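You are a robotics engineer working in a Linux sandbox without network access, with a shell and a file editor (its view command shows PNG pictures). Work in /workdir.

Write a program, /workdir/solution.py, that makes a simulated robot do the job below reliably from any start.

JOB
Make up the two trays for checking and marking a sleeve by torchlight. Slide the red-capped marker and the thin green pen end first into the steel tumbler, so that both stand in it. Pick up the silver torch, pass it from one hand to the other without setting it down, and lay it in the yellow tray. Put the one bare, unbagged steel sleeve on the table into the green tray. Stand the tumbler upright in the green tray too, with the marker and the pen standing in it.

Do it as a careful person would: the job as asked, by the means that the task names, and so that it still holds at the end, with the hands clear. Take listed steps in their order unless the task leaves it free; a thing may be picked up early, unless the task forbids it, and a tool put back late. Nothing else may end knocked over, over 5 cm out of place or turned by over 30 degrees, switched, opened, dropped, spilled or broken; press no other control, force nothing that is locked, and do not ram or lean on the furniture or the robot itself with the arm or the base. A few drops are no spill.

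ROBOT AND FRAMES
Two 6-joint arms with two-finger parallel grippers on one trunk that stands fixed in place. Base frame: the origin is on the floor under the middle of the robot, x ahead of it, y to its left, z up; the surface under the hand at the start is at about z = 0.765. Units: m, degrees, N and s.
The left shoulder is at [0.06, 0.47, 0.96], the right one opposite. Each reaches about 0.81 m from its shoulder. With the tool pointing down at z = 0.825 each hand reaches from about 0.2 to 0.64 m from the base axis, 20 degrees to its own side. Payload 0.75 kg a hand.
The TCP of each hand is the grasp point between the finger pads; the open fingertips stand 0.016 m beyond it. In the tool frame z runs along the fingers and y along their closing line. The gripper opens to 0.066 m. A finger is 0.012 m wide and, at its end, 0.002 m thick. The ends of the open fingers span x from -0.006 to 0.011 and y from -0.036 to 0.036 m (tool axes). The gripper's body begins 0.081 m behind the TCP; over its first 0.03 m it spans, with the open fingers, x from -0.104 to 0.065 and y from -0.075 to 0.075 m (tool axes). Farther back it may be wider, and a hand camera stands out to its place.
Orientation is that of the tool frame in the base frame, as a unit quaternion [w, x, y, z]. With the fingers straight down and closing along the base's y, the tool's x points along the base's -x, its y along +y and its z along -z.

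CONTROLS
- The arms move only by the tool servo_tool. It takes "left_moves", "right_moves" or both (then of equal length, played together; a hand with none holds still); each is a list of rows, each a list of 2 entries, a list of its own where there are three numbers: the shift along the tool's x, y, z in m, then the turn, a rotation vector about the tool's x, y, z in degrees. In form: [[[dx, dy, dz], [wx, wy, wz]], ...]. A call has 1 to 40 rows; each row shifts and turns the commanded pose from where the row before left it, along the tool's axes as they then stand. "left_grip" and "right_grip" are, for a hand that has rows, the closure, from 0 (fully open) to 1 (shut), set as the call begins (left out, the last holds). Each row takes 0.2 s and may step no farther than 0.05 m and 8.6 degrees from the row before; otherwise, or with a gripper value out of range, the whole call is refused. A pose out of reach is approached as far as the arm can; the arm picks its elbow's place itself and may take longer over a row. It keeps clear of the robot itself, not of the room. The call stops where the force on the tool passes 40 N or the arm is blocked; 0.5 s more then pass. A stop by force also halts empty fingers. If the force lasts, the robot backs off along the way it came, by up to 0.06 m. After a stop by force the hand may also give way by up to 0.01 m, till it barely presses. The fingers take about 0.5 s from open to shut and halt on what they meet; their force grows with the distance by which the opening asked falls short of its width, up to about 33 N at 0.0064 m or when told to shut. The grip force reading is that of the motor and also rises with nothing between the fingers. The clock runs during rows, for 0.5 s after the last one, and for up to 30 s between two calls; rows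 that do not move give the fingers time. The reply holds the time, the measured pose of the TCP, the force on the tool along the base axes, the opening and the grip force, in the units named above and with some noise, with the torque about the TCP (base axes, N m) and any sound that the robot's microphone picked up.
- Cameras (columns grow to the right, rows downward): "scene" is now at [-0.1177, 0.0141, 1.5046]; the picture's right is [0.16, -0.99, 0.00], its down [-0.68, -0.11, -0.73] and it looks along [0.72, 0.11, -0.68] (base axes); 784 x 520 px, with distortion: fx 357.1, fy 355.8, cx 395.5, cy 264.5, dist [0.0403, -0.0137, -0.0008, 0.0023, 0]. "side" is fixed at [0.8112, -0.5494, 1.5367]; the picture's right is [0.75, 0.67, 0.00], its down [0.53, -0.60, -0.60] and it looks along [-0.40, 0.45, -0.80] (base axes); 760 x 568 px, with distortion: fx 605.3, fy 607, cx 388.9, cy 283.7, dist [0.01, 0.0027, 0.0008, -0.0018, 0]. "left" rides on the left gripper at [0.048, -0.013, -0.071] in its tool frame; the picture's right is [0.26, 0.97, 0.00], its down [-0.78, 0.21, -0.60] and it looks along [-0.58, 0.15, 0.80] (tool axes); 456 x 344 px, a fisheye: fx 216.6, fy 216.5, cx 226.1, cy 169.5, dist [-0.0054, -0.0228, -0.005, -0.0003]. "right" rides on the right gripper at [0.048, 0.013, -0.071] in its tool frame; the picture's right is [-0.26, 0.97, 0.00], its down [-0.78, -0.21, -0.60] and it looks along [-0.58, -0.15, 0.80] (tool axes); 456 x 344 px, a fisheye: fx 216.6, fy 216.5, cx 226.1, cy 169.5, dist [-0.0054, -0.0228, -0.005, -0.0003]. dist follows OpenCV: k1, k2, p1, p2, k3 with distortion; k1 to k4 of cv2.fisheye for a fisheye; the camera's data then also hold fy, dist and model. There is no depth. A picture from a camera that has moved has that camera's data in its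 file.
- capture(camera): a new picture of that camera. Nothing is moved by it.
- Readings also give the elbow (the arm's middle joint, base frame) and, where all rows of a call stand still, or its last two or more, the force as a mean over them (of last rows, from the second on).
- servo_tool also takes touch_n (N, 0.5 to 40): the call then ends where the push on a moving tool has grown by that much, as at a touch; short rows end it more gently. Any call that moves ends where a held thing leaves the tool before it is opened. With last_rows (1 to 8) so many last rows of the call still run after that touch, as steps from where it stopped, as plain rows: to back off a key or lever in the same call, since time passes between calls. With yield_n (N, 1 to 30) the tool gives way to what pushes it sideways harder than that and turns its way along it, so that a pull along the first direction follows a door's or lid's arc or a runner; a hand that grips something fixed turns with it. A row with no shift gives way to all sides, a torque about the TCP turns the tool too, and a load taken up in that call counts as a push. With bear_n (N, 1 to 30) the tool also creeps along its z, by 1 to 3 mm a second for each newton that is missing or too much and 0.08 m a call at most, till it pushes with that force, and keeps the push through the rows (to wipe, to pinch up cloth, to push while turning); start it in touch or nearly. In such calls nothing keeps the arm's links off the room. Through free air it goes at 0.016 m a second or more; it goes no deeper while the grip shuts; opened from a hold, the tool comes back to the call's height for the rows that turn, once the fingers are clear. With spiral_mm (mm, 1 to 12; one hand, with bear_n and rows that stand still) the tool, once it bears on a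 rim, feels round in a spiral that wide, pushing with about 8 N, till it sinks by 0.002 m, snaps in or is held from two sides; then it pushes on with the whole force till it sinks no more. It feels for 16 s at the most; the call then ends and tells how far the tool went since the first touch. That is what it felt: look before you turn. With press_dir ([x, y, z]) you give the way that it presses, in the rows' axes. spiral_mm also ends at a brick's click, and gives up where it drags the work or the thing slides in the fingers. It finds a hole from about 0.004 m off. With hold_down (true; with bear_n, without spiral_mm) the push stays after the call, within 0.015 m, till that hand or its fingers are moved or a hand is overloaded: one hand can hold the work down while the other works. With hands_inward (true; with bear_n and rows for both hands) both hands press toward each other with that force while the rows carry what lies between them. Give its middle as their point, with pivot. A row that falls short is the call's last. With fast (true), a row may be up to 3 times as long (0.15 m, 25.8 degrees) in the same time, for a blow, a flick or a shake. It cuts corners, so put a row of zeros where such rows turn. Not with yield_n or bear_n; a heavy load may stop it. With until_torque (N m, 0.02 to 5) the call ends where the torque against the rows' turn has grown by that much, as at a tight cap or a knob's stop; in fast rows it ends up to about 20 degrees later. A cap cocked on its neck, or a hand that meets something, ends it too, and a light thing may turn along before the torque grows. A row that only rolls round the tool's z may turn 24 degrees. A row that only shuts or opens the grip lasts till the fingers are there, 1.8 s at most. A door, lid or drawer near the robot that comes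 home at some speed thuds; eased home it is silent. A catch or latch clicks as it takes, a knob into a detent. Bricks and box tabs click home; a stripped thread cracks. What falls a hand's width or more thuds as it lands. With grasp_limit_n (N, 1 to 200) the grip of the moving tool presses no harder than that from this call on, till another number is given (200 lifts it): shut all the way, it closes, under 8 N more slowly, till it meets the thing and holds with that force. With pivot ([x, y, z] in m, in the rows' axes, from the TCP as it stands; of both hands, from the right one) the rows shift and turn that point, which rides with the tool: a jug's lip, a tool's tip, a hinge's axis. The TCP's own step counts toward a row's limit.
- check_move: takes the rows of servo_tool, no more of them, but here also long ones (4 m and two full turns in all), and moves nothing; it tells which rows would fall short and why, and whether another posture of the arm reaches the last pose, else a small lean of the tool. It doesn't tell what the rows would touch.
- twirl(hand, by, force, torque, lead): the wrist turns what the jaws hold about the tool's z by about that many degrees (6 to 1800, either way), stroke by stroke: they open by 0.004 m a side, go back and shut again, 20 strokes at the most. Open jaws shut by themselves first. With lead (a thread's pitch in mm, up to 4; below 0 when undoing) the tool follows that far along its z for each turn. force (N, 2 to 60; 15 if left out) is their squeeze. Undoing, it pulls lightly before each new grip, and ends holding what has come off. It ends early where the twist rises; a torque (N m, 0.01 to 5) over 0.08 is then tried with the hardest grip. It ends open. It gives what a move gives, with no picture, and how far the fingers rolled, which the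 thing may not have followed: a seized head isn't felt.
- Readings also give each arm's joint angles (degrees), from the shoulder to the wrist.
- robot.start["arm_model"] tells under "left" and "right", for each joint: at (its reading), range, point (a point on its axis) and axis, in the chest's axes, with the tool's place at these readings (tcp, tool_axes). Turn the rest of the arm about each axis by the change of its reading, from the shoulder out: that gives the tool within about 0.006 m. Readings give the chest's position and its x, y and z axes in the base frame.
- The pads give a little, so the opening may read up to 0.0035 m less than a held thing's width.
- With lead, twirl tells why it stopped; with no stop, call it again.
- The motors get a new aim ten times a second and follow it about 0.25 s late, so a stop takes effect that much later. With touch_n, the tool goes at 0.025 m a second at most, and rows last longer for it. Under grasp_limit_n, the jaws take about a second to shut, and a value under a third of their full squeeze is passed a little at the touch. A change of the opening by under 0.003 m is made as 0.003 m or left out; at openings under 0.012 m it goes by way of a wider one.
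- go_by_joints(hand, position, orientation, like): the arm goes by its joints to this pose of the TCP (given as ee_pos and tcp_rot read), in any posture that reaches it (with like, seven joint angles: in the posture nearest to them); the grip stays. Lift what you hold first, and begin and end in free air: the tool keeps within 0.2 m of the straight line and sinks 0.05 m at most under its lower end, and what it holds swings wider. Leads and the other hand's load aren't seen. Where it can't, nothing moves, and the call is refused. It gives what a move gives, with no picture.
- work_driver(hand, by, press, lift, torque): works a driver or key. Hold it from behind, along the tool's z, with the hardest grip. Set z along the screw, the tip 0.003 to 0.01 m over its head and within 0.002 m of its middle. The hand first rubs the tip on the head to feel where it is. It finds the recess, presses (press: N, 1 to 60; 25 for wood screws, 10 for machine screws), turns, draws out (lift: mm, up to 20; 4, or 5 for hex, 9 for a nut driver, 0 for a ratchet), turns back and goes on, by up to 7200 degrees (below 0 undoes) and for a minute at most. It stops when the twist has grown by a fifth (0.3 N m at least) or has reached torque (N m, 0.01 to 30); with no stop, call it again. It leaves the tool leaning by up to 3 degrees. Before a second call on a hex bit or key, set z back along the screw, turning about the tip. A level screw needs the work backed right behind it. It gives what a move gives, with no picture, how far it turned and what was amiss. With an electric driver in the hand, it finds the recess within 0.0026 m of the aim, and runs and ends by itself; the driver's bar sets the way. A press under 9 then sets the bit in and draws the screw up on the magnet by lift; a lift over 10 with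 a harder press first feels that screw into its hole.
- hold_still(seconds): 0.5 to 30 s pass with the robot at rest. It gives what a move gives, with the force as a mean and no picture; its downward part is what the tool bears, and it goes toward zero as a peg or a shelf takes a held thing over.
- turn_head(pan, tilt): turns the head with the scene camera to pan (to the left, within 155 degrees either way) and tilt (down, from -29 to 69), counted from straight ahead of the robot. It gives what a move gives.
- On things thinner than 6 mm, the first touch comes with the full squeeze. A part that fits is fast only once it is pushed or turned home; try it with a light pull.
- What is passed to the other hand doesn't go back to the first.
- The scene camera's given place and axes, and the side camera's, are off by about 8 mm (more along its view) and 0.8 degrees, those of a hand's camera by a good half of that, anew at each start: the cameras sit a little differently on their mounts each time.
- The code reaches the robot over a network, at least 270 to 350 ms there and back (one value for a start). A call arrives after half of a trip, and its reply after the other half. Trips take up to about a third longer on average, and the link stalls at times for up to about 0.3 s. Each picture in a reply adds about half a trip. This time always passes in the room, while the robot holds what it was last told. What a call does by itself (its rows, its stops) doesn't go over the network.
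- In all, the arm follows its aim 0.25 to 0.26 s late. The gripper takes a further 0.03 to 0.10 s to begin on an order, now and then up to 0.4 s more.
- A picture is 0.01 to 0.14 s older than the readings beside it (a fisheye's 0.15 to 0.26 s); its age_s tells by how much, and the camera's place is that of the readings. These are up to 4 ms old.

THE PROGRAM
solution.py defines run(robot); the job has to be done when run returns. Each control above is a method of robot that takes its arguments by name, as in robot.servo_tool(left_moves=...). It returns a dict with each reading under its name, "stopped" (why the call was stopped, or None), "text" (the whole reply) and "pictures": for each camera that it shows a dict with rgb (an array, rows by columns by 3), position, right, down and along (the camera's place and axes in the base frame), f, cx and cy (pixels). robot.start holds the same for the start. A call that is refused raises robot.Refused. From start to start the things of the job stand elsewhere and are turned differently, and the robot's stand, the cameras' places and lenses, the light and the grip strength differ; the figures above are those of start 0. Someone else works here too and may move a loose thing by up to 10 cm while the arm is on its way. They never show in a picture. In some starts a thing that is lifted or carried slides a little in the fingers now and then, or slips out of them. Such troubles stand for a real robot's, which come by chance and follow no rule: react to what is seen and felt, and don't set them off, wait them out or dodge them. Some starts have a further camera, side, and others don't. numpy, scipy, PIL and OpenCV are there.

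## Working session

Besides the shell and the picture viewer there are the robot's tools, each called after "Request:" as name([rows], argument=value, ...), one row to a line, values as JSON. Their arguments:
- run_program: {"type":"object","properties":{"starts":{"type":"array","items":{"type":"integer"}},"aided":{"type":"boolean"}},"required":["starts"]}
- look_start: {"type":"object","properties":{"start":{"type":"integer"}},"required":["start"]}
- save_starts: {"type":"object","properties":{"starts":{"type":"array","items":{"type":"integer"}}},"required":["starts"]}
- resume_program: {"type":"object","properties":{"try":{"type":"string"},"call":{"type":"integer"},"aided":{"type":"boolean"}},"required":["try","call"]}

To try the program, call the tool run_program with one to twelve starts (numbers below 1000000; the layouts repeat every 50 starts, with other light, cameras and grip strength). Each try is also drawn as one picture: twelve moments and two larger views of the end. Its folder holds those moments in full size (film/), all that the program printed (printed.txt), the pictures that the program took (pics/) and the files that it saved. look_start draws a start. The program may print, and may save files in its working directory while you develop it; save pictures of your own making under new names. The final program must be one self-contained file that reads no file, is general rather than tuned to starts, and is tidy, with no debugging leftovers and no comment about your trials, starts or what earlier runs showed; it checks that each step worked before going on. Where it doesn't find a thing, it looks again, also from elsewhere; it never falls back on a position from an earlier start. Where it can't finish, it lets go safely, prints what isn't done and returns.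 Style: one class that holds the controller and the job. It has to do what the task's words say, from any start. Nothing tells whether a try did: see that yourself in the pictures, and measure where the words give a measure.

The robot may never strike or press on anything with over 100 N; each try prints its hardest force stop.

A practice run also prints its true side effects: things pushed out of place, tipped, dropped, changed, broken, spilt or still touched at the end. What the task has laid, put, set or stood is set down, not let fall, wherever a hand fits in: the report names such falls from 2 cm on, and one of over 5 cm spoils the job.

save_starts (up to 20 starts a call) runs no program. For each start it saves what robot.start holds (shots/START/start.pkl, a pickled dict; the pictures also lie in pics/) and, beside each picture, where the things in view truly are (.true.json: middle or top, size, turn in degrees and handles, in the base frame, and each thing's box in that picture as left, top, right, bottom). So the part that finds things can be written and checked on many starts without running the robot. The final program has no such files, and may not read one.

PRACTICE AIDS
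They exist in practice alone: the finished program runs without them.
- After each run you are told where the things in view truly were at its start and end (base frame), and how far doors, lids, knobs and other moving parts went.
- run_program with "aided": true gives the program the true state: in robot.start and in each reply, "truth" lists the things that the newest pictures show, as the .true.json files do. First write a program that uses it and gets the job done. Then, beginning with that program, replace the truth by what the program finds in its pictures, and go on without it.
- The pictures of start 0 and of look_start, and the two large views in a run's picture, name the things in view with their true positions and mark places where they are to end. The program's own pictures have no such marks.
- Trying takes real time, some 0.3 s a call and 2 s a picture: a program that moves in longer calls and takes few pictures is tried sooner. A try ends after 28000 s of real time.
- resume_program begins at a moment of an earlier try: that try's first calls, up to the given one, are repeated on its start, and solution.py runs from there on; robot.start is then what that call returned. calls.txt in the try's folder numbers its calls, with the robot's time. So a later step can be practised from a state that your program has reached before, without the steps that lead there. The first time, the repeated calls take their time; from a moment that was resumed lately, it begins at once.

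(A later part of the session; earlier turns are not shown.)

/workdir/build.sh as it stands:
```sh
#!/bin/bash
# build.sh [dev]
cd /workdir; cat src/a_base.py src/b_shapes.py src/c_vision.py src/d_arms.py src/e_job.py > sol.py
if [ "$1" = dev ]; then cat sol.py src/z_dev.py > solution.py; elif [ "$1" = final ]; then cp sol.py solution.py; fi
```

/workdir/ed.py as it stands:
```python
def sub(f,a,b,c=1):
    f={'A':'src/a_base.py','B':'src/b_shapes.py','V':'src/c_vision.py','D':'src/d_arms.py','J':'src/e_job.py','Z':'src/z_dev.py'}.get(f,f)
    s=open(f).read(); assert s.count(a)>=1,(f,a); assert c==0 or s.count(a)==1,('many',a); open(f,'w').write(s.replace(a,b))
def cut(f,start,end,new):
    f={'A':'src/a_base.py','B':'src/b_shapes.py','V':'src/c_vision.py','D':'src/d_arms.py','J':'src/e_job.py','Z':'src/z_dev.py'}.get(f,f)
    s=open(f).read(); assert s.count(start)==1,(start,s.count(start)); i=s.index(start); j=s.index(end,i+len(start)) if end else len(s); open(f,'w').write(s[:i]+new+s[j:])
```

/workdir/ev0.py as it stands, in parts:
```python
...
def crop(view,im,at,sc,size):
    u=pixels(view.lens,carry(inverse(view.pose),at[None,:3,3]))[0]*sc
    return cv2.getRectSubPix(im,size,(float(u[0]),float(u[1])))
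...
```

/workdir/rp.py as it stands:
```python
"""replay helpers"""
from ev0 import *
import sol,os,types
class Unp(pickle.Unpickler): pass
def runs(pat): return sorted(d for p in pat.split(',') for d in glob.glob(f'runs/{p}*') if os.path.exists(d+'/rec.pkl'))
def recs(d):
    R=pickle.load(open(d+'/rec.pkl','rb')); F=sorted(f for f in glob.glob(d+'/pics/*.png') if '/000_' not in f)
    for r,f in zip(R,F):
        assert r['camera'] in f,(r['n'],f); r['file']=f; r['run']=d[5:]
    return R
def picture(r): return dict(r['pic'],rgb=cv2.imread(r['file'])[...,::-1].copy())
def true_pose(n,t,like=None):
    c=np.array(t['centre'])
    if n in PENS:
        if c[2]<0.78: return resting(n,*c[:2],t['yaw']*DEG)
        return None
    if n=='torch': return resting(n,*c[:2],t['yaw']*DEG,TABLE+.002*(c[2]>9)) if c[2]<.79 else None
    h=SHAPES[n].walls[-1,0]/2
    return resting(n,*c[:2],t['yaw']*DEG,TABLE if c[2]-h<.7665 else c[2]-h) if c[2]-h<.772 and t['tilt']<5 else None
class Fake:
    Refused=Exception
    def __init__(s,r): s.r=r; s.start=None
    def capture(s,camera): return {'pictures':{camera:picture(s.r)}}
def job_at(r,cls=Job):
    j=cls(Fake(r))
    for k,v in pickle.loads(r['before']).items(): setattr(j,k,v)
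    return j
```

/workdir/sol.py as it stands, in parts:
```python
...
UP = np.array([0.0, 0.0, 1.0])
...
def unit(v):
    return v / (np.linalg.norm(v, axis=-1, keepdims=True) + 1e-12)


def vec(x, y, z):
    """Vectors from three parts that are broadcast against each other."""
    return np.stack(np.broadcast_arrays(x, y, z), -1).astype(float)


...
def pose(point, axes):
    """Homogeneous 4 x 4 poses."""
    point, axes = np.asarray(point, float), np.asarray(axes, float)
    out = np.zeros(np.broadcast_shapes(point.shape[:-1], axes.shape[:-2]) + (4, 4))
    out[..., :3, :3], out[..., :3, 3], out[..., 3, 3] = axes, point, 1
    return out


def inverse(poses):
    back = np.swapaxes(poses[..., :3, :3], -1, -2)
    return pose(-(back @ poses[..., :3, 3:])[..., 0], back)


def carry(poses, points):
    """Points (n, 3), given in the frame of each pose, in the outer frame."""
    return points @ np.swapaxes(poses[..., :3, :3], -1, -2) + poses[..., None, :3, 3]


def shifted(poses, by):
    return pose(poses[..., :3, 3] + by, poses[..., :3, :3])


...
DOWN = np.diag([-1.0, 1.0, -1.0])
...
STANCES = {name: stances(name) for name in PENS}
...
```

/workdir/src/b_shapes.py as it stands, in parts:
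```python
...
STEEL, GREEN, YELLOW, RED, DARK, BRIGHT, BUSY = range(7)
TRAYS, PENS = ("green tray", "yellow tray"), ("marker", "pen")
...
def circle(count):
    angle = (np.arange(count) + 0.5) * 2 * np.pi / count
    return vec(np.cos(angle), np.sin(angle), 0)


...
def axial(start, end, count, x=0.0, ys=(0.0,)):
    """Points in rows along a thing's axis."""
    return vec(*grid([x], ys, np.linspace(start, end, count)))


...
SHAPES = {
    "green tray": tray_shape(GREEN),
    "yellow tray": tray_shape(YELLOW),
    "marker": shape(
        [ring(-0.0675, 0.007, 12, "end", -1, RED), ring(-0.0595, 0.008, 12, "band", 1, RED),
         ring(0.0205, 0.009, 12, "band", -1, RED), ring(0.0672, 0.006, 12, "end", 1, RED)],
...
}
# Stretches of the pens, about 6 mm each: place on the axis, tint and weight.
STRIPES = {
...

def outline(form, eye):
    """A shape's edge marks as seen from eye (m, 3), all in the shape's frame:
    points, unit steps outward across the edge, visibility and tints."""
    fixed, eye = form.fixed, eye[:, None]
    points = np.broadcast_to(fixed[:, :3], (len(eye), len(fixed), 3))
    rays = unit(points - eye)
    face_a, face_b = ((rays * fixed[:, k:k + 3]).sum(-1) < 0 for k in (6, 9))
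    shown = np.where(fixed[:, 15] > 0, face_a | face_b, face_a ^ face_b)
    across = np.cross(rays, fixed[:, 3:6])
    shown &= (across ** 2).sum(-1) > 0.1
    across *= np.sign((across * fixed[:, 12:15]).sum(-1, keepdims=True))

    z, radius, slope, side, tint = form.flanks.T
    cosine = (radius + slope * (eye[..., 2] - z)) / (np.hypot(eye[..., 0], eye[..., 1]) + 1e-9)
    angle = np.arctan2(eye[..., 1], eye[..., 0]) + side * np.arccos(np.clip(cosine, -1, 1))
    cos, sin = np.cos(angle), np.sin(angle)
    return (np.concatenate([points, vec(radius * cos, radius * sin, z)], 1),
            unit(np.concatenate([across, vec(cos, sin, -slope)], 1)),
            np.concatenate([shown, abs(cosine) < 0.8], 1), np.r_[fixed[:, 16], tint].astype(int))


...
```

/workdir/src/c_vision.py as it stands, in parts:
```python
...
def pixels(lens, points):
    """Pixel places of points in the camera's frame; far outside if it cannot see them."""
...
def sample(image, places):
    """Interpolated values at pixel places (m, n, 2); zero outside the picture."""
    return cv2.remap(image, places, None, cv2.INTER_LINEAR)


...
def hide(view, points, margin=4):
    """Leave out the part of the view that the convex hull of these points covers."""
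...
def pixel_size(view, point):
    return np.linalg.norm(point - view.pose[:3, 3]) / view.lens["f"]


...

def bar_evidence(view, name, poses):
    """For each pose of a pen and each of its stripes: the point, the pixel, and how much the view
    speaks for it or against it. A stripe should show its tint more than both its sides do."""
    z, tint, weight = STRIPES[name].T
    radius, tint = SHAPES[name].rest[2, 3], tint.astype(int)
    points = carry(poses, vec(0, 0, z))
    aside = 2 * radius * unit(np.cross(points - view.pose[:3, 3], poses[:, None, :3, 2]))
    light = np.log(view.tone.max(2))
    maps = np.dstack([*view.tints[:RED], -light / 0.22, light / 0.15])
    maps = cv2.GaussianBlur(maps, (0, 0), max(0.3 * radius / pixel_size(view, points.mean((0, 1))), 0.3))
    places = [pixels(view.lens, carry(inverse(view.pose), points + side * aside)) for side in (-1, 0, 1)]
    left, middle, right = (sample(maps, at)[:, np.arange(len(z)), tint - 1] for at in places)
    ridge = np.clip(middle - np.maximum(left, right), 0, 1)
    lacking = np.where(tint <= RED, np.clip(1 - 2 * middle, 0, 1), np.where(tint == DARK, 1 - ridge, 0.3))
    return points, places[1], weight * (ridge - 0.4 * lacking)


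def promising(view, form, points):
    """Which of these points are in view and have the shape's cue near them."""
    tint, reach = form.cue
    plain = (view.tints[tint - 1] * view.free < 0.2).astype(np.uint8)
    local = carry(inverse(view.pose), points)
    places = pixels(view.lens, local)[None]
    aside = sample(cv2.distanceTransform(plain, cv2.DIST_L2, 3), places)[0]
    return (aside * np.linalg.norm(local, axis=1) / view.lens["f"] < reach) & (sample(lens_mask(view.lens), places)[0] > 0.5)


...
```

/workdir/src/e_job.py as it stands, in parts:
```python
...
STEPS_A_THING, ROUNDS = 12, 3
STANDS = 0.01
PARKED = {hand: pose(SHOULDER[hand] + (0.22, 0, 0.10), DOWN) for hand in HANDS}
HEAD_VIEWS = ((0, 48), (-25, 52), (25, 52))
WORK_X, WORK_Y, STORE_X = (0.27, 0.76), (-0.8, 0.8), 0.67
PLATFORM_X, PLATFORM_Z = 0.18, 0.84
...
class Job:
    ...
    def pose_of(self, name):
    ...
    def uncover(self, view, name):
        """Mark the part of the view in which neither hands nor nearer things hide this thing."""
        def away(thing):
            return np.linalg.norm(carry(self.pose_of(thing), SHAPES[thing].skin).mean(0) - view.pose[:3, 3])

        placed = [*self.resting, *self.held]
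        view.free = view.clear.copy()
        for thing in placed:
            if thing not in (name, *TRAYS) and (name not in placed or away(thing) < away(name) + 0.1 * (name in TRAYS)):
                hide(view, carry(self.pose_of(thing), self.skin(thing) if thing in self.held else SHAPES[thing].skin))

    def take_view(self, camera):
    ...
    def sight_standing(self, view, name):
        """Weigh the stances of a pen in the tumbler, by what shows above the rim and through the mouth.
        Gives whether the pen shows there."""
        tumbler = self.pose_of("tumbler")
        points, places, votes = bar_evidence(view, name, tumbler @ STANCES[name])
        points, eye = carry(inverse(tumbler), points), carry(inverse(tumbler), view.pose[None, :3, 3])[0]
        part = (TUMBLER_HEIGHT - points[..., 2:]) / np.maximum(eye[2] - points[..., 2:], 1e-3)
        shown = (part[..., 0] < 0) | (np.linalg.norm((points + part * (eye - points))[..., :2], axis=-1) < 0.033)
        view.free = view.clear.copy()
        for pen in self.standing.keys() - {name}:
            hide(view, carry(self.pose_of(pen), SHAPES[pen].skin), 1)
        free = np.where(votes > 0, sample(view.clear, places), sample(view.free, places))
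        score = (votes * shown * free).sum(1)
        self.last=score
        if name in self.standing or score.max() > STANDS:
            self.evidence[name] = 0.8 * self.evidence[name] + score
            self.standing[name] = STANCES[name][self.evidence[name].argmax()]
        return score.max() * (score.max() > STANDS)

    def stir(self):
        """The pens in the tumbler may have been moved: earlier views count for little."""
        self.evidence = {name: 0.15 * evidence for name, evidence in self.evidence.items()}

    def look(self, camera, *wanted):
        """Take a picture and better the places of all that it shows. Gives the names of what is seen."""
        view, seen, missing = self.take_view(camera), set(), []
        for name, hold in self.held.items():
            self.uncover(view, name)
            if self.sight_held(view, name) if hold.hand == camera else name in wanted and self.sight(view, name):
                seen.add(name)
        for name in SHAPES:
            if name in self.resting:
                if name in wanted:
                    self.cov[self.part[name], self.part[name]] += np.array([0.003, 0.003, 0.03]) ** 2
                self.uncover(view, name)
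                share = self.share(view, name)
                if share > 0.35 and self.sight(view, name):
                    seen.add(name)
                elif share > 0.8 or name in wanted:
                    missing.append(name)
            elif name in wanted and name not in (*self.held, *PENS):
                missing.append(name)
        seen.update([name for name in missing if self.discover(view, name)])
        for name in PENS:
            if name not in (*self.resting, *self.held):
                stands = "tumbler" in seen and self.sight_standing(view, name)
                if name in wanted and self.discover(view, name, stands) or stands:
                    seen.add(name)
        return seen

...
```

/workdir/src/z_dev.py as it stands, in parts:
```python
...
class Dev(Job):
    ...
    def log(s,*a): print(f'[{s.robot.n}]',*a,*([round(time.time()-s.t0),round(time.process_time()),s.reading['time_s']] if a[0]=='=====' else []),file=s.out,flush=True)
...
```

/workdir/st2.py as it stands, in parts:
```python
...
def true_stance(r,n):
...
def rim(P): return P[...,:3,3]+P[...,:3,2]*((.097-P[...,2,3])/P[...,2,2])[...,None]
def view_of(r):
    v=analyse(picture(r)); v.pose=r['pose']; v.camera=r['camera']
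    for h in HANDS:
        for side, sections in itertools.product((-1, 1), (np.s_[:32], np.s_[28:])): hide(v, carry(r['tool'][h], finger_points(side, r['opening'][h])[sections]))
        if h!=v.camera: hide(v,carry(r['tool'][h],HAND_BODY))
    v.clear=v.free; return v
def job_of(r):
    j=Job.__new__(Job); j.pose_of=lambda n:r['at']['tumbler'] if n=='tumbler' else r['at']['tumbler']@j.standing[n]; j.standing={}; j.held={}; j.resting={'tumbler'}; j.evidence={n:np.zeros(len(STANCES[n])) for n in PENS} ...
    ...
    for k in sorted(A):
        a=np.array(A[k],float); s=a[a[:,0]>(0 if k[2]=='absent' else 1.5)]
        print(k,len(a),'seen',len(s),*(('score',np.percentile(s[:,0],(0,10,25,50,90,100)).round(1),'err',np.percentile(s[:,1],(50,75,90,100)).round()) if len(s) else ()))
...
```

View /workdir/v/a.png

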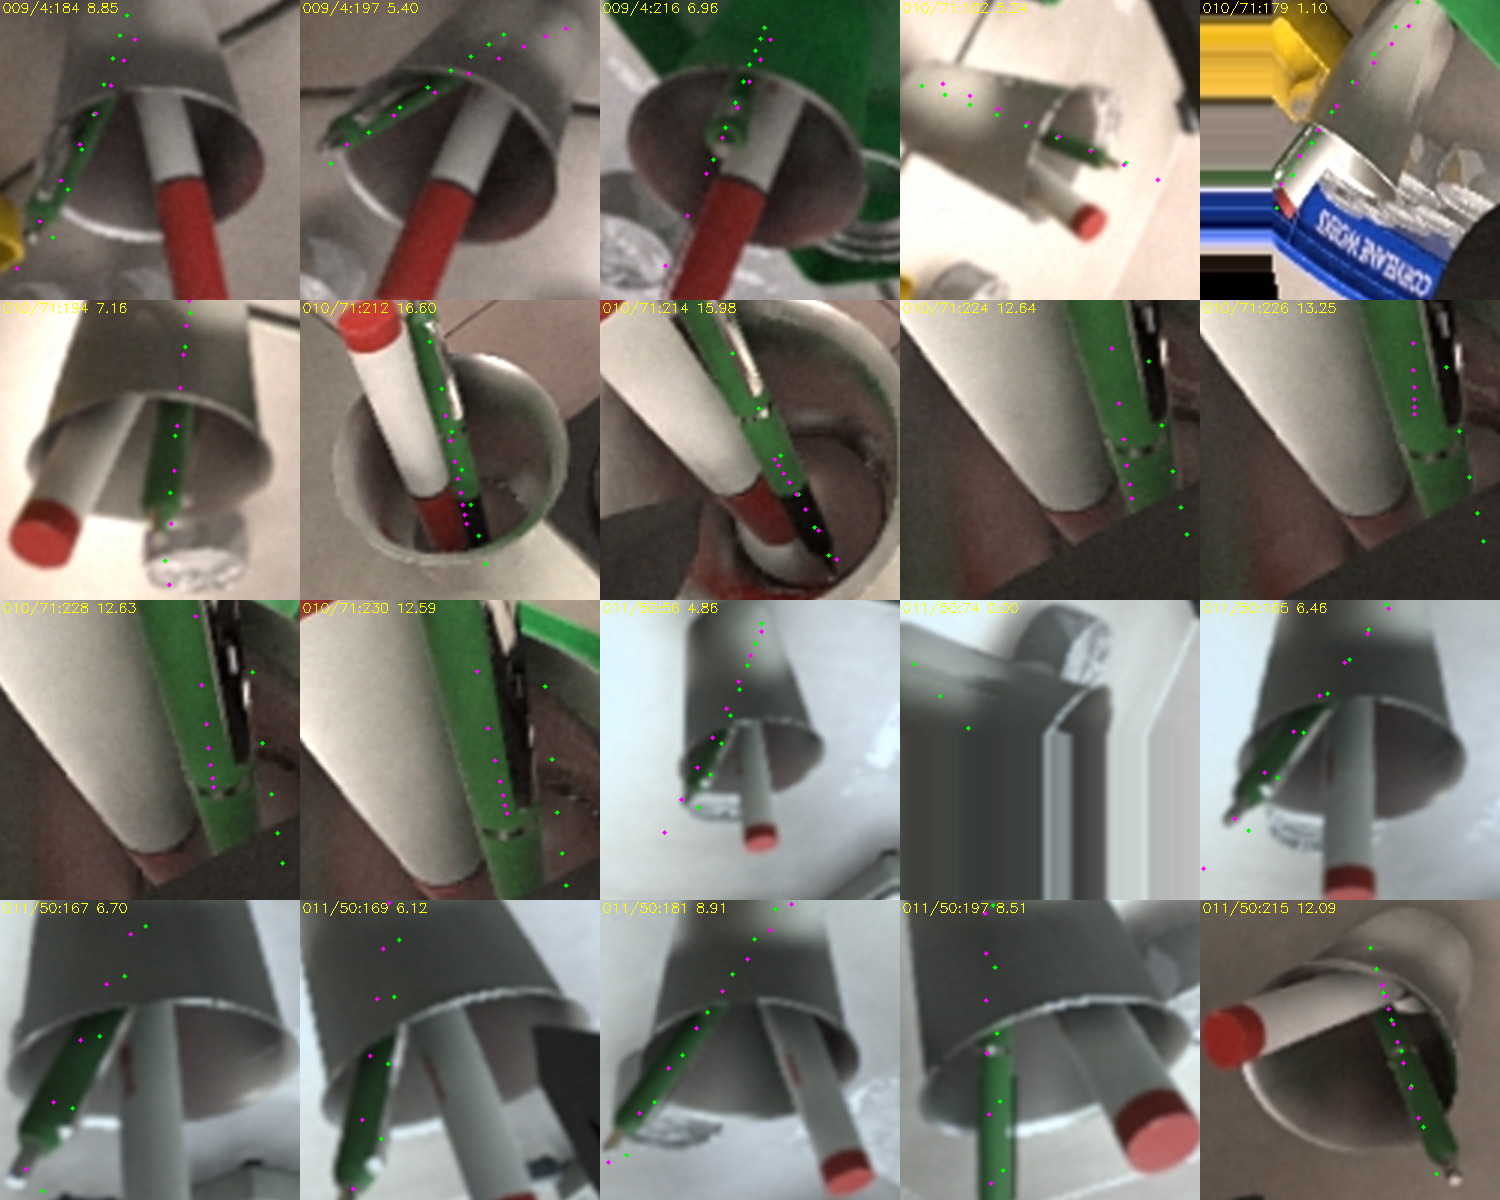

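```bash
cd /workdir && cat > t.py <<'E'
from ed import *
cut('B','# Stretches of the pens','def outline','''# Stretches of the pens, about 6 mm each: place on the axis, tint and weight (below zero if the tint has ended).
STRIPES = {
    "marker": np.vstack([vec(np.linspace(0.024, 0.065, 8), RED, 1), vec((-0.065, -0.061), RED, 1.5),
                         vec(np.linspace(-0.055, 0.016, 12), BRIGHT, 0.6),
                         vec((-0.08, -0.05, -0.04, 0.0, 0.01, 0.08, 0.09), RED, -0.7)]),
    "pen": np.vstack([vec(np.linspace(-0.058, 0.017, 14), GREEN, 1), vec(np.linspace(0.023, 0.050, 6), DARK, 0.8),
                      vec((-0.084, -0.076, -0.069, 0.03, 0.038, 0.076), GREEN, -0.7), vec((0.076, 0.084), DARK, -0.4)]),
}


''')
cut('V','def bar_evidence','def promising','''def stripe_votes(view, name, poses):
    """For each pose of a pen and each of its stripes: the point, the pixel, and the vote of the view,
    by the length that it sees. A stripe should show its tint more than both its sides do."""
    z, tint, weight = STRIPES[name].T
    radius, tint = SHAPES[name].rest[2, 3], tint.astype(int)
    points = carry(poses, vec(0, 0, z))
    rays = points - view.pose[:3, 3]
    across = np.cross(rays, poses[:, None, :3, 2])
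    length = np.linalg.norm(across, axis=-1) / (rays ** 2).sum(-1) * np.linalg.norm(rays.mean((0, 1)))
    light = np.log(view.tone.max(2))
    maps = cv2.GaussianBlur(np.dstack([*view.tints[:RED], -light / 0.22, light / 0.15]), (0, 0),
                            0.3 * radius / pixel_size(view, points.mean((0, 1))))
    places = [pixels(view.lens, carry(inverse(view.pose), points + side * radius * unit(across))) for side in (-2, 0, 2)]
    left, middle, right = (sample(maps, at)[:, np.arange(len(z)), tint - 1] for at in places)
    ridge = np.clip(middle - np.maximum(left, right), 0, 1)
    lacking = np.select([tint == BRIGHT, tint == DARK], [0.3, 1 - ridge], np.clip(1 - 2 * middle, 0, 1))
    return points, places[1], length * weight * (ridge - 0.5 * lacking * (weight > 0))


''')
sub('J','bar_evidence','stripe_votes')
cut('J','''        view.free = view.clear.copy()
        for pen in self.standing.keys()''','        self.last=','''        view.free = view.clear.copy()
        if name == "pen" and "marker" in self.standing:
            hide(view, carry(self.pose_of("marker"), SHAPES["marker"].skin), 1)
        score = (votes * shown * sample(view.free, places)).sum(1)
''')
sub('st2.py',"else 1.5)]","else 1)]")
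E
python3 t.py; ./build.sh; time python3 st2.py pen hand
```

```text
('marker', 'hand', 'absent') 15 seen 10 score [0.2 0.3 0.4 0.7 1.  1.2] err [0. 0. 0. 0.]
('marker', 'hand', 'down') 54 seen 52 score [1.4 2.2 2.7 3.8 7.4 8.6] err [ 9. 13. 20. 21.]
('marker', 'hand', 'up') 68 seen 59 score [ 1.   2.5  3.4  5.5 10.  10.6] err [10. 18. 28. 45.]
('marker', 'head', 'absent') 32 seen 0
('marker', 'head', 'down') 32 seen 32 score [1.9 2.3 2.7 3.7 3.9 4.2] err [ 5.  9. 14. 15.]
('marker', 'head', 'up') 46 seen 46 score [1.7 2.4 2.7 4.7 9.5 9.5] err [ 6.  7. 14. 14.]
('pen', 'hand', 'absent') 68 seen 53 score [0.  0.2 0.3 1.4 2.8 5.1] err [0. 0. 0. 0.]
('pen', 'hand', 'down') 49 seen 48 score [ 1.   3.9  4.3  6.   9.7 11.6] err [ 6. 10. 22. 53.]
('pen', 'hand', 'up') 16 seen 14 score [1.3 3.8 4.2 5.1 7.8 9.9] err [ 7. 17. 43. 53.]
('pen', 'head', 'absent') 63 seen 39 score [0.  0.2 0.4 0.7 2.8 3.1] err [0. 0. 0. 0.]
('pen', 'head', 'down') 27 seen 24 score [1.3 1.6 2.  2.2 5.5 6.8] err [19. 19. 24. 26.]
('pen', 'head', 'up') 13 seen 13 score [3.1 5.6 5.7 6.  7.7 8. ] err [ 7.  7.  7. 41.]
real	1m4.147s
user	1m2.552s
sys	0m0.897s
```

View /workdir/v/a.png

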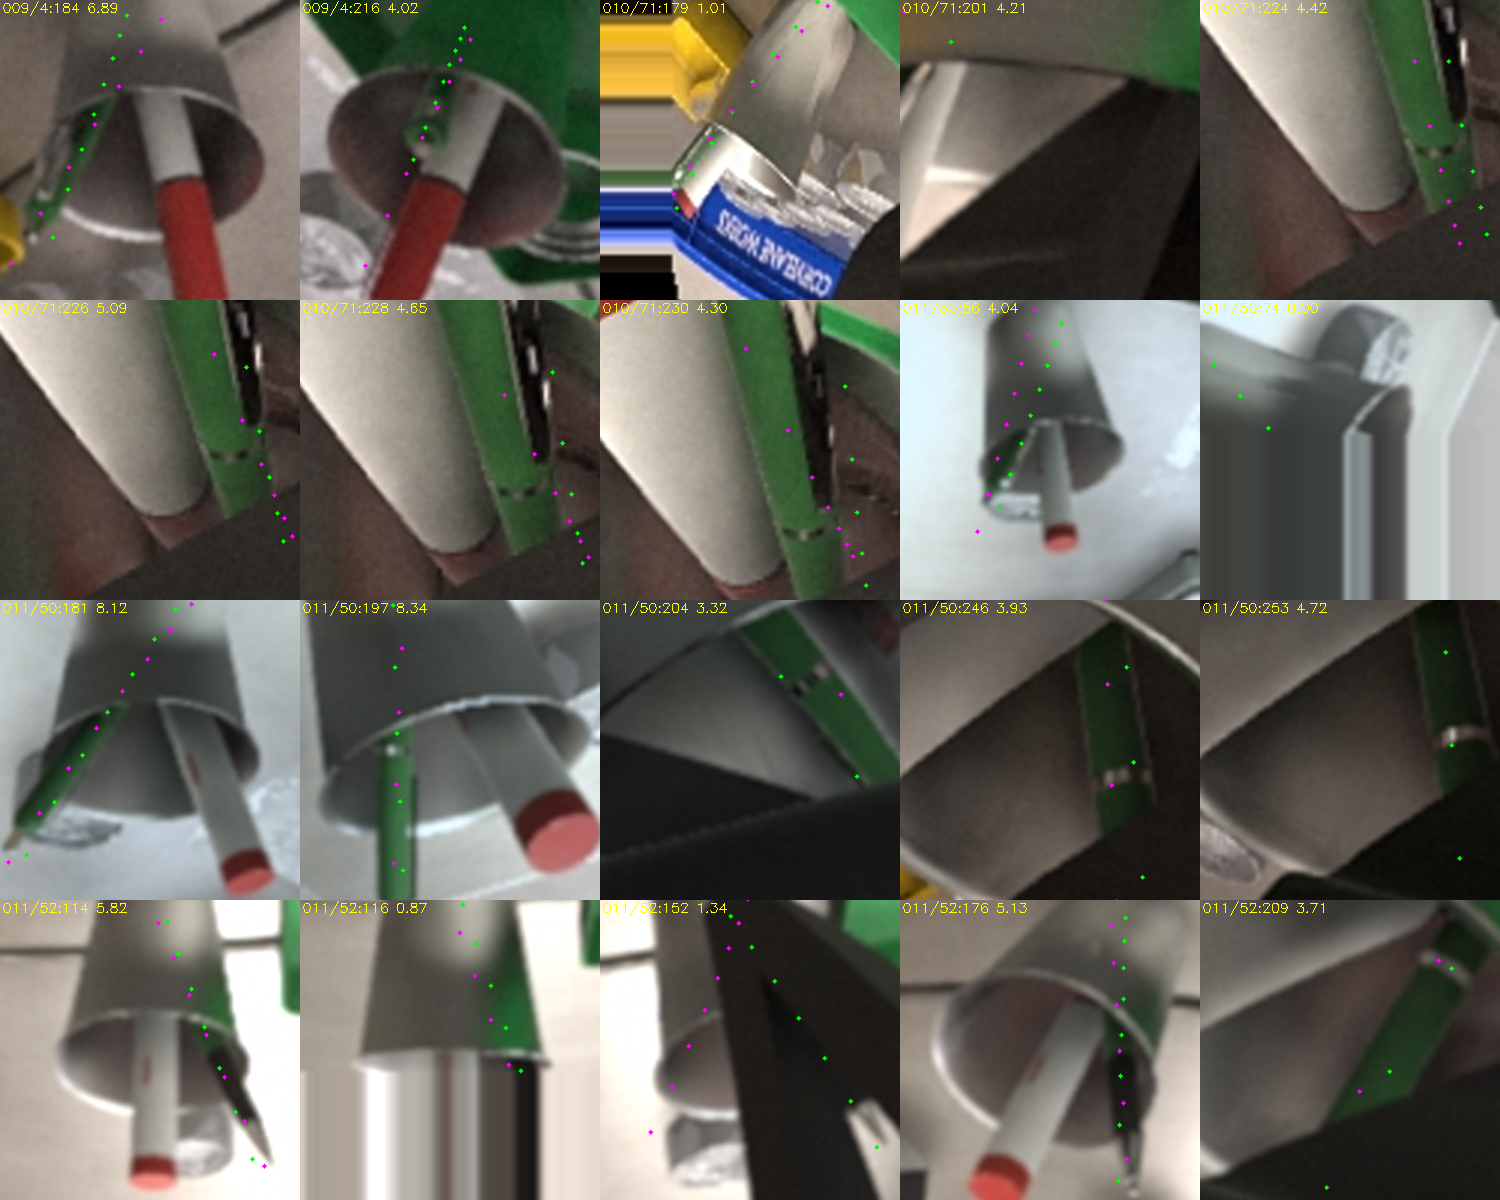

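```bash
cd /workdir && cat > t.py <<'E'
from ed import *
cut('J','        self.last=score','    def stir','''        if name not in self.standing:
            self.evidence[name] = STANCE_ODDS.copy()
        if name in self.standing or score.max() > STANDS[name]:
            self.evidence[name] = STANCE_ODDS + 0.8 * (self.evidence[name] - STANCE_ODDS) + score
            self.standing[name] = STANCES[name][self.evidence[name].argmax()]
        return score.max() > STANDS[name]

''')
cut('J','        if name not in self.standing:\n            self.evidence','    def stir','''        self.last=score
        if name in self.standing or score.max() > STANDS[name]:
            self.evidence[name] = 0.8 * self.evidence[name] * (name in self.standing) + score
            self.standing[name] = STANCES[name][self.evidence[name].argmax()]
        return score.max() > STANDS[name]

''')
sub('J','\nSTANDS = 0.01','')
sub('B','''def outline(form''','''STANDS = {"marker": 1.6, "pen": 3.3}


def outline(form''')
sub('B','''}


STANDS =''','''}
# The votes from which on a pen counts as seen in the tumbler.
STANDS =''')
E
python3 t.py; ./build.sh; cat > st3.py <<'E'
from st2 import *
crops=[]; last=None; E=[]
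for r in S:
    v=view_of(r)
    if r['run']!=last: J=job_of(r); last=r['run']; prev={}
    j=job_of(r); j.standing=J.standing; j.evidence=J.evidence; line=''
    for n in PENS:
        if n in r['held']: continue
        if n in r['inside']:
            T=true_stance(r,n); c=np.subtract(r['truth'][n]['centre'],r['truth']['tumbler']['centre'])
            if n not in j.standing: j.standing[n]=T; j.evidence[n]=np.where(STANCES[n][:,2,2]*T[2,2]>0,0,-1e9)
            if n in prev and np.linalg.norm(c-prev[n])>.003: j.stir()
            prev[n]=c; ok=j.sight_standing(v,n); e=np.linalg.norm(rim(j.standing[n])-rim(T))*1000
            line+=f' {n[0]}{"+" if ok else "-"}{e:.0f}'
        else:
            j.standing.pop(n,None)
            if j.sight_standing(v,n):
                im=cv2.resize(v.lens['rgb'][...,::-1],None,fx=3,fy=3,interpolation=cv2.INTER_CUBIC); U=r['at']['tumbler']
                for u in pixels(v.lens,carry(inverse(v.pose)@U@j.standing.pop(n),axial(-.071,.071,8))): cv2.circle(im,tuple((u*3+1).astype(int).tolist()),2,(255,0,255),-1)
                c=crop(v,im,shifted(U,.09*UP),3,(300,300)); cv2.putText(c,f"{r['run'][:3]}/{r['run'][9:]}:{r['n']} {j.last.max():.2f}",(2,12),0,.45,(0,255,255)); crops.append(c)
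    if line and r['camera']!='scene' and r['wanted'][:1]==('tumbler',) and 'tumbler' not in r['held']: E.append(f"{r['run'][9:]}:{r['n']}{line}")
print(' | '.join(E))
if crops: cv2.imwrite('v/a.png',np.hstack(crops[:5])); print(len(crops))
E
python3 st3.py
```

```text
Traceback (most recent call last):
  File "/workdir/st3.py", line 21, in <module>
    if line and r['camera']!='scene' and r['wanted'][:1]==('tumbler',) and 'tumbler' not in r['held']: E.append(f"{r['run'][9:]}:{r['n']}{line}")
                                         ~~~~~~~~~~~^^^^
TypeError: 'NoneType' object is not subscriptable
```

View /workdir/v/a.png

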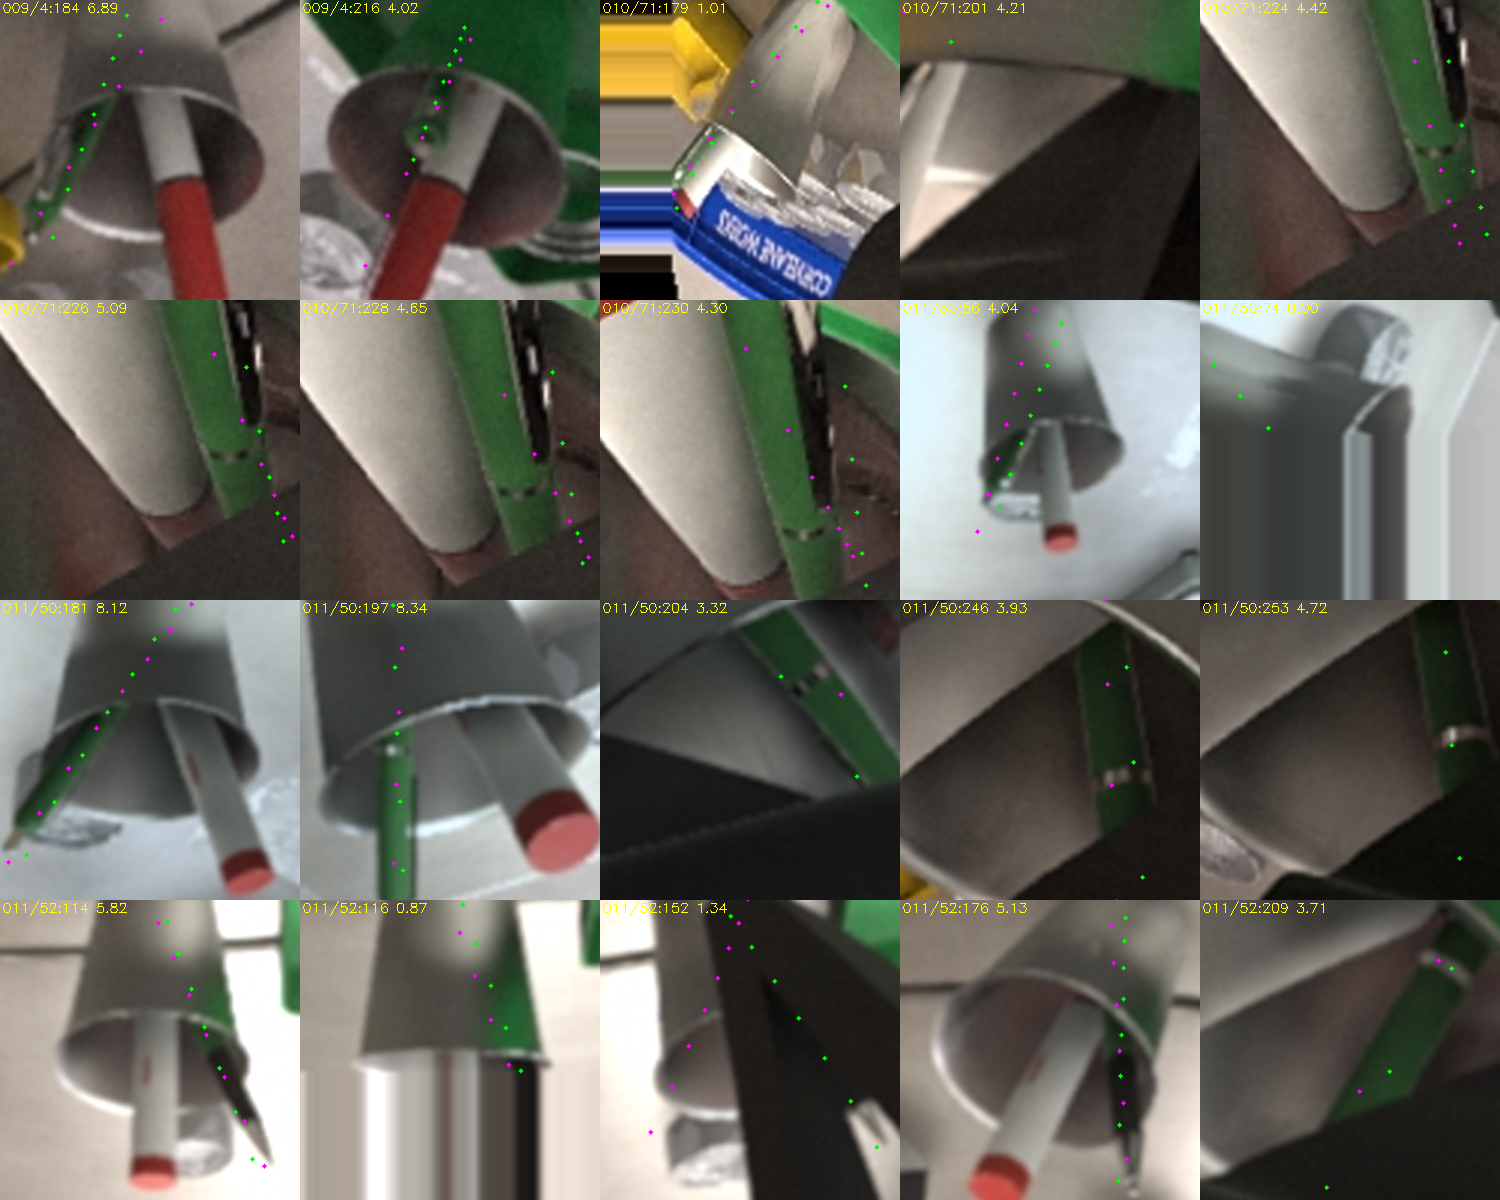

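```bash
cd /workdir && sed -i "s/r\['wanted'\]\[:1\]==('tumbler',)/'tumbler' in str(r['wanted'])/" st3.py && python3 st3.py
```

```text
4:63 m+28 | 4:77 m+11 | 4:85 m+22 p+8 | 4:165 m+10 p+5 | 4:167 m+10 p+5 | 4:184 m+33 p+18 | 4:187 m+33 p+11 | 4:197 m+7 p+18 | 4:199 m+7 p+20 | 4:216 m+7 p+25 | 50:29 m-10 | 50:176 m+19 | 50:178 m+19 | 62:26 m+5 | 62:141 m+4 | 62:143 m+4 | 62:150 m+4 | 62:152 m+4 | 71:27 m-6 | 71:78 m+9 | 71:87 m-7 p+6 | 71:192 m+3 p+6 | 71:194 m+3 p+6 | 71:212 m+17 p+34 | 71:214 m+9 p+4 | 81:26 m+35 | 81:49 m+2 | 81:150 m+7 | 81:152 m+7 | 81:170 m+5 | 89:44 m+5 | 89:157 m+5 | 89:159 m+5 | 89:177 m+21 | 50:29 m+20 | 50:46 m+7 | 50:51 m-3 | 50:56 m+4 p+7 | 50:165 m+12 p+6 | 50:167 m+12 p+6 | 50:169 m+12 p+6 | 50:181 m+25 p+23 | 50:183 m+9 p+5 | 50:195 m+18 p+5 | 50:197 m+8 p+5 | 50:215 m+22 p+40 | 50:217 m+22 p+4 | 50:227 m+12 p+6 | 50:229 m+12 p+6 | 50:239 m+7 p+6 | 50:241 m+11 p+6 | 52:47 m+19 | 52:51 m+10 | 52:53 m+10 | 52:68 m+7 | 52:72 m-23 | 52:77 m+8 | 52:87 m+16 p+8 | 52:89 m+7 p+4 | 52:176 m+13 p+7 | 52:178 m+13 p+7 | 52:190 m+30 p+6 | 52:192 m+11 p+6 | 52:202 m+17 p+39 | 52:204 m+12 p+7
5
```

```bash
cd /workdir && cp v/a.png v/fp.png && python3 - <<'E'
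s=open('st3.py').read()
s=s.replace("""            line+=f' {n[0]}""","""            if e>15 and r['camera']!='scene' and 'tumbler' in str(r['wanted']) and 'tumbler' not in r['held']:
                im=cv2.resize(v.lens['rgb'][...,::-1],None,fx=2,fy=2,interpolation=cv2.INTER_CUBIC); U=r['at']['tumbler']
                for P,col in((T,(0,255,0)),(j.standing[n],(255,0,255))):
                    for u in pixels(v.lens,carry(inverse(v.pose)@U@P,axial(-.069,.069,8))): cv2.circle(im,tuple((u*2+.5).astype(int).tolist()),2,col,-1)
                c=crop(v,im,shifted(U,.09*UP),2,(300,300)); cv2.putText(c,f"{r['run'][:3]}/{r['run'][9:]}:{r['n']} {n} {e:.0f} c{np.linalg.norm((T-j.standing[n])[:3,3])*1000:.0f}",(2,12),0,.45,(0,255,255)); big.append(c)
            line+=f' {n[0]}""").replace("crops=[];","crops=[]; big=[];").replace("print(' | '.join(E))","").replace("if crops: cv2.imwrite('v/a.png',np.hstack(crops[:5])); print(len(crops))","""crops=(crops[:5]+big[::max(1,len(big)//15)])[:20]; crops+=[crops[0]*0]*(-len(crops)%5)
cv2.imwrite('v/a.png',np.vstack([np.hstack(crops[i:i+5]) for i in range(0,len(crops),5)]))""")
open('st3.py','w').write(s)
E
python3 st3.py
```

```text
(no output)
```

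View /workdir/v/a.png

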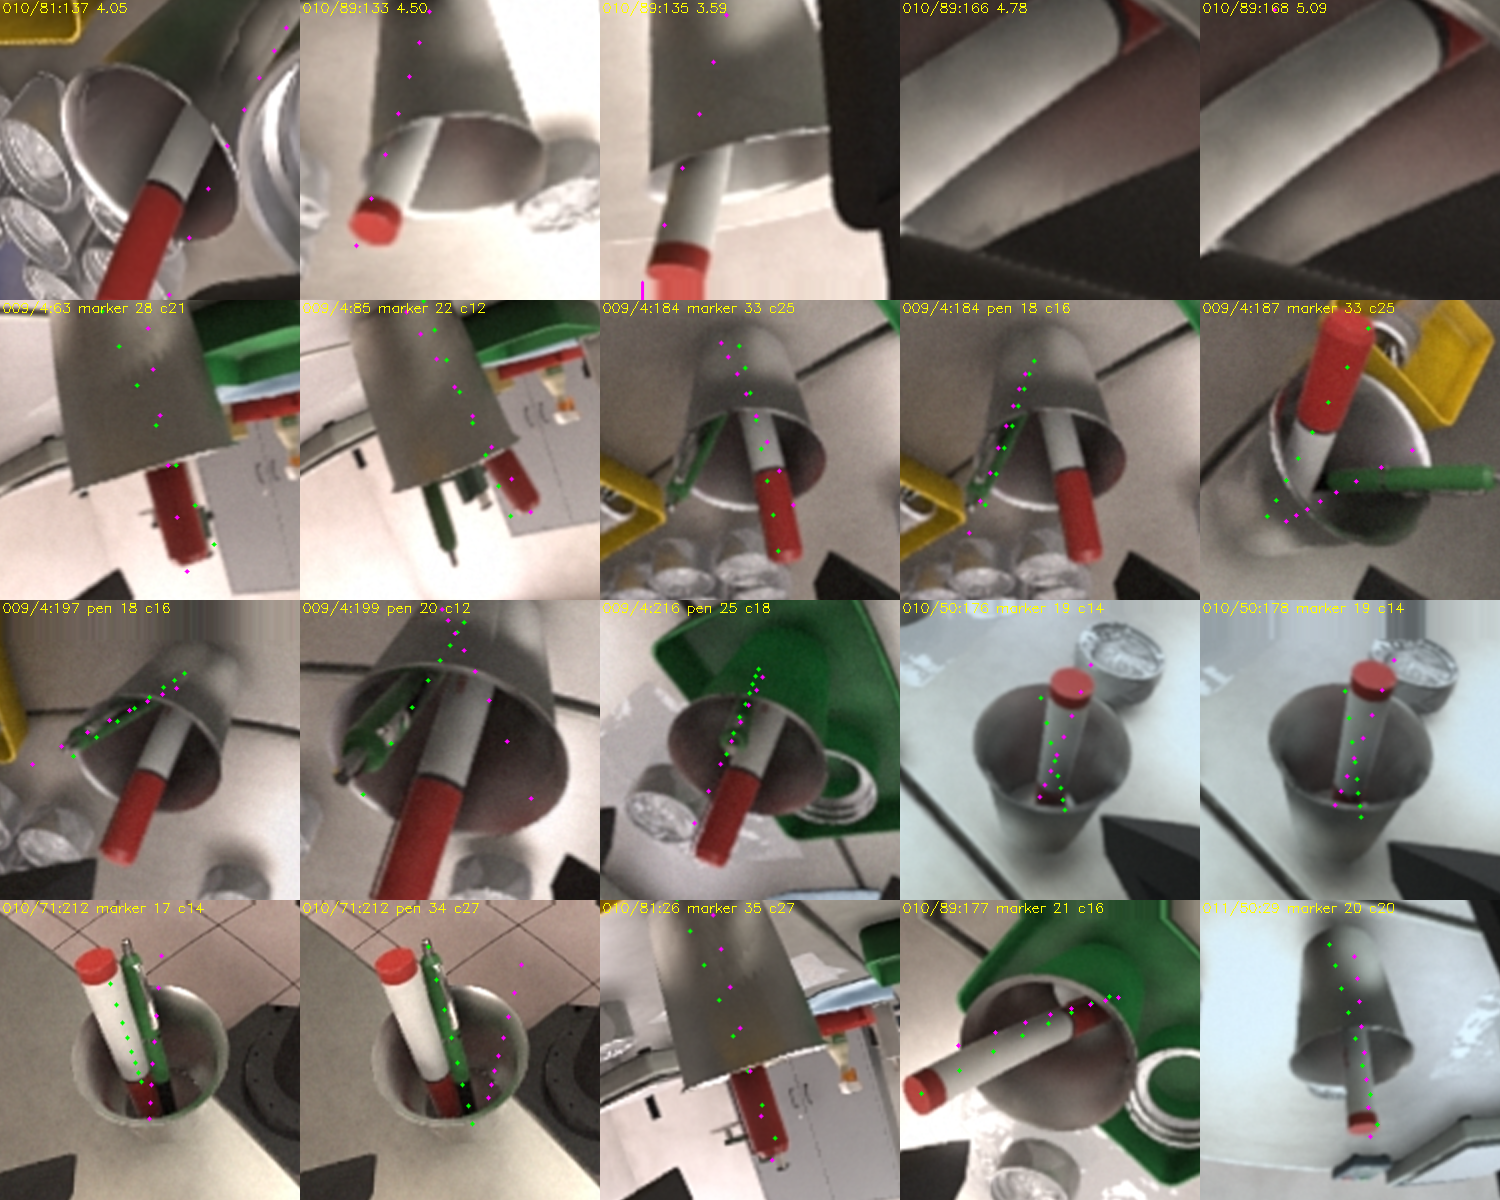

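```bash
cd /workdir && cat > t.py <<'E'
from ed import *
sub('V','-light / 0.22, light / 0.15','-light / 0.3, light / 0.15')
sub('V','ridge = np.clip(middle - np.maximum(left, right), 0, 1)','ridge = np.clip(middle - np.maximum(left, right) - 0.3 * (tint == DARK), 0, 1)')
cut('J','        self.last=score','    def look(self','''        self.last=score
        if name in self.standing or score.max() > STANDS[name]:
            self.evidence[name] = np.maximum(self.evidence[name] - self.evidence[name].max(), -2.5) + score
            upturned = STANCES[name][:, 2, 2] * self.standing.get(name, 0 * DOWN)[2, 2] < 0
            self.standing[name] = STANCES[name][(self.evidence[name] - 4 * upturned).argmax()]
        return score.max() > STANDS[name]

    def stir(self):
        """The pens in the tumbler may have been moved: earlier views count for little."""
        self.evidence = {name: 0.3 * evidence for name, evidence in self.evidence.items()}

''')
sub('st3.py',"j.evidence[n]=np.where(STANCES[n][:,2,2]*T[2,2]>0,0,-1e9)","j.evidence[n]*=0")
sub('st3.py',"crops=(crops[:5]","print(' | '.join(E),len(crops)); crops=(crops[:5]")
sub('st3.py',"j.stir()","j.stir(); J.evidence=j.evidence")
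E
python3 t.py; ./build.sh; python3 st3.py;  python3 st2.py pen hand | grep pen
```

```text
4:63 m+28 | 4:77 m+11 | 4:85 m+22 p+8 | 4:165 m+10 p+8 | 4:167 m+10 p+8 | 4:184 m+7 p+18 | 4:187 m+7 p+6 | 4:197 m+7 p+9 | 4:199 m+7 p+5 | 4:216 m+7 p-8 | 50:29 m-10 | 50:176 m+2 | 50:178 m+2 | 62:26 m+5 | 62:141 m+13 | 62:143 m+13 | 62:150 m+4 | 62:152 m+4 | 71:27 m-6 | 71:78 m+9 | 71:87 m-6 p+6 | 71:192 m+3 p+6 | 71:194 m+3 p+6 | 71:212 m+9 p+4 | 71:214 m+9 p+4 | 81:26 m+35 | 81:49 m+29 | 81:150 m+7 | 81:152 m+7 | 81:170 m+5 | 89:44 m+5 | 89:157 m+5 | 89:159 m+5 | 89:177 m+5 | 50:29 m+20 | 50:46 m+2 | 50:51 m-9 | 50:56 m+4 p+7 | 50:165 m+3 p+6 | 50:167 m+3 p+6 | 50:169 m+3 p+6 | 50:181 m+9 p+5 | 50:183 m+9 p+5 | 50:195 m+5 p+5 | 50:197 m+5 p+5 | 50:215 m+11 p+4 | 50:217 m+11 p+4 | 50:227 m+7 p+6 | 50:229 m+7 p+6 | 50:239 m+7 p+6 | 50:241 m+7 p+6 | 52:47 m+19 | 52:51 m+2 | 52:53 m+2 | 52:68 m+2 | 52:72 m-6 | 52:77 m+4 | 52:87 m+7 p+8 | 52:89 m+7 p+8 | 52:176 m+7 p+18 | 52:178 m+7 p+12 | 52:190 m+11 p+6 | 52:192 m+11 p+6 | 52:202 m+3 p+7 | 52:204 m+3 p+7 1
('pen', 'hand', 'absent') 68 seen 1 score [1. 1. 1. 1. 1. 1.] err [0. 0. 0. 0.]
('pen', 'hand', 'down') 49 seen 0
('pen', 'hand', 'up') 16 seen 0
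('pen', 'head', 'absent') 63 seen 0
('pen', 'head', 'down') 27 seen 0
('pen', 'head', 'up') 13 seen 0
```

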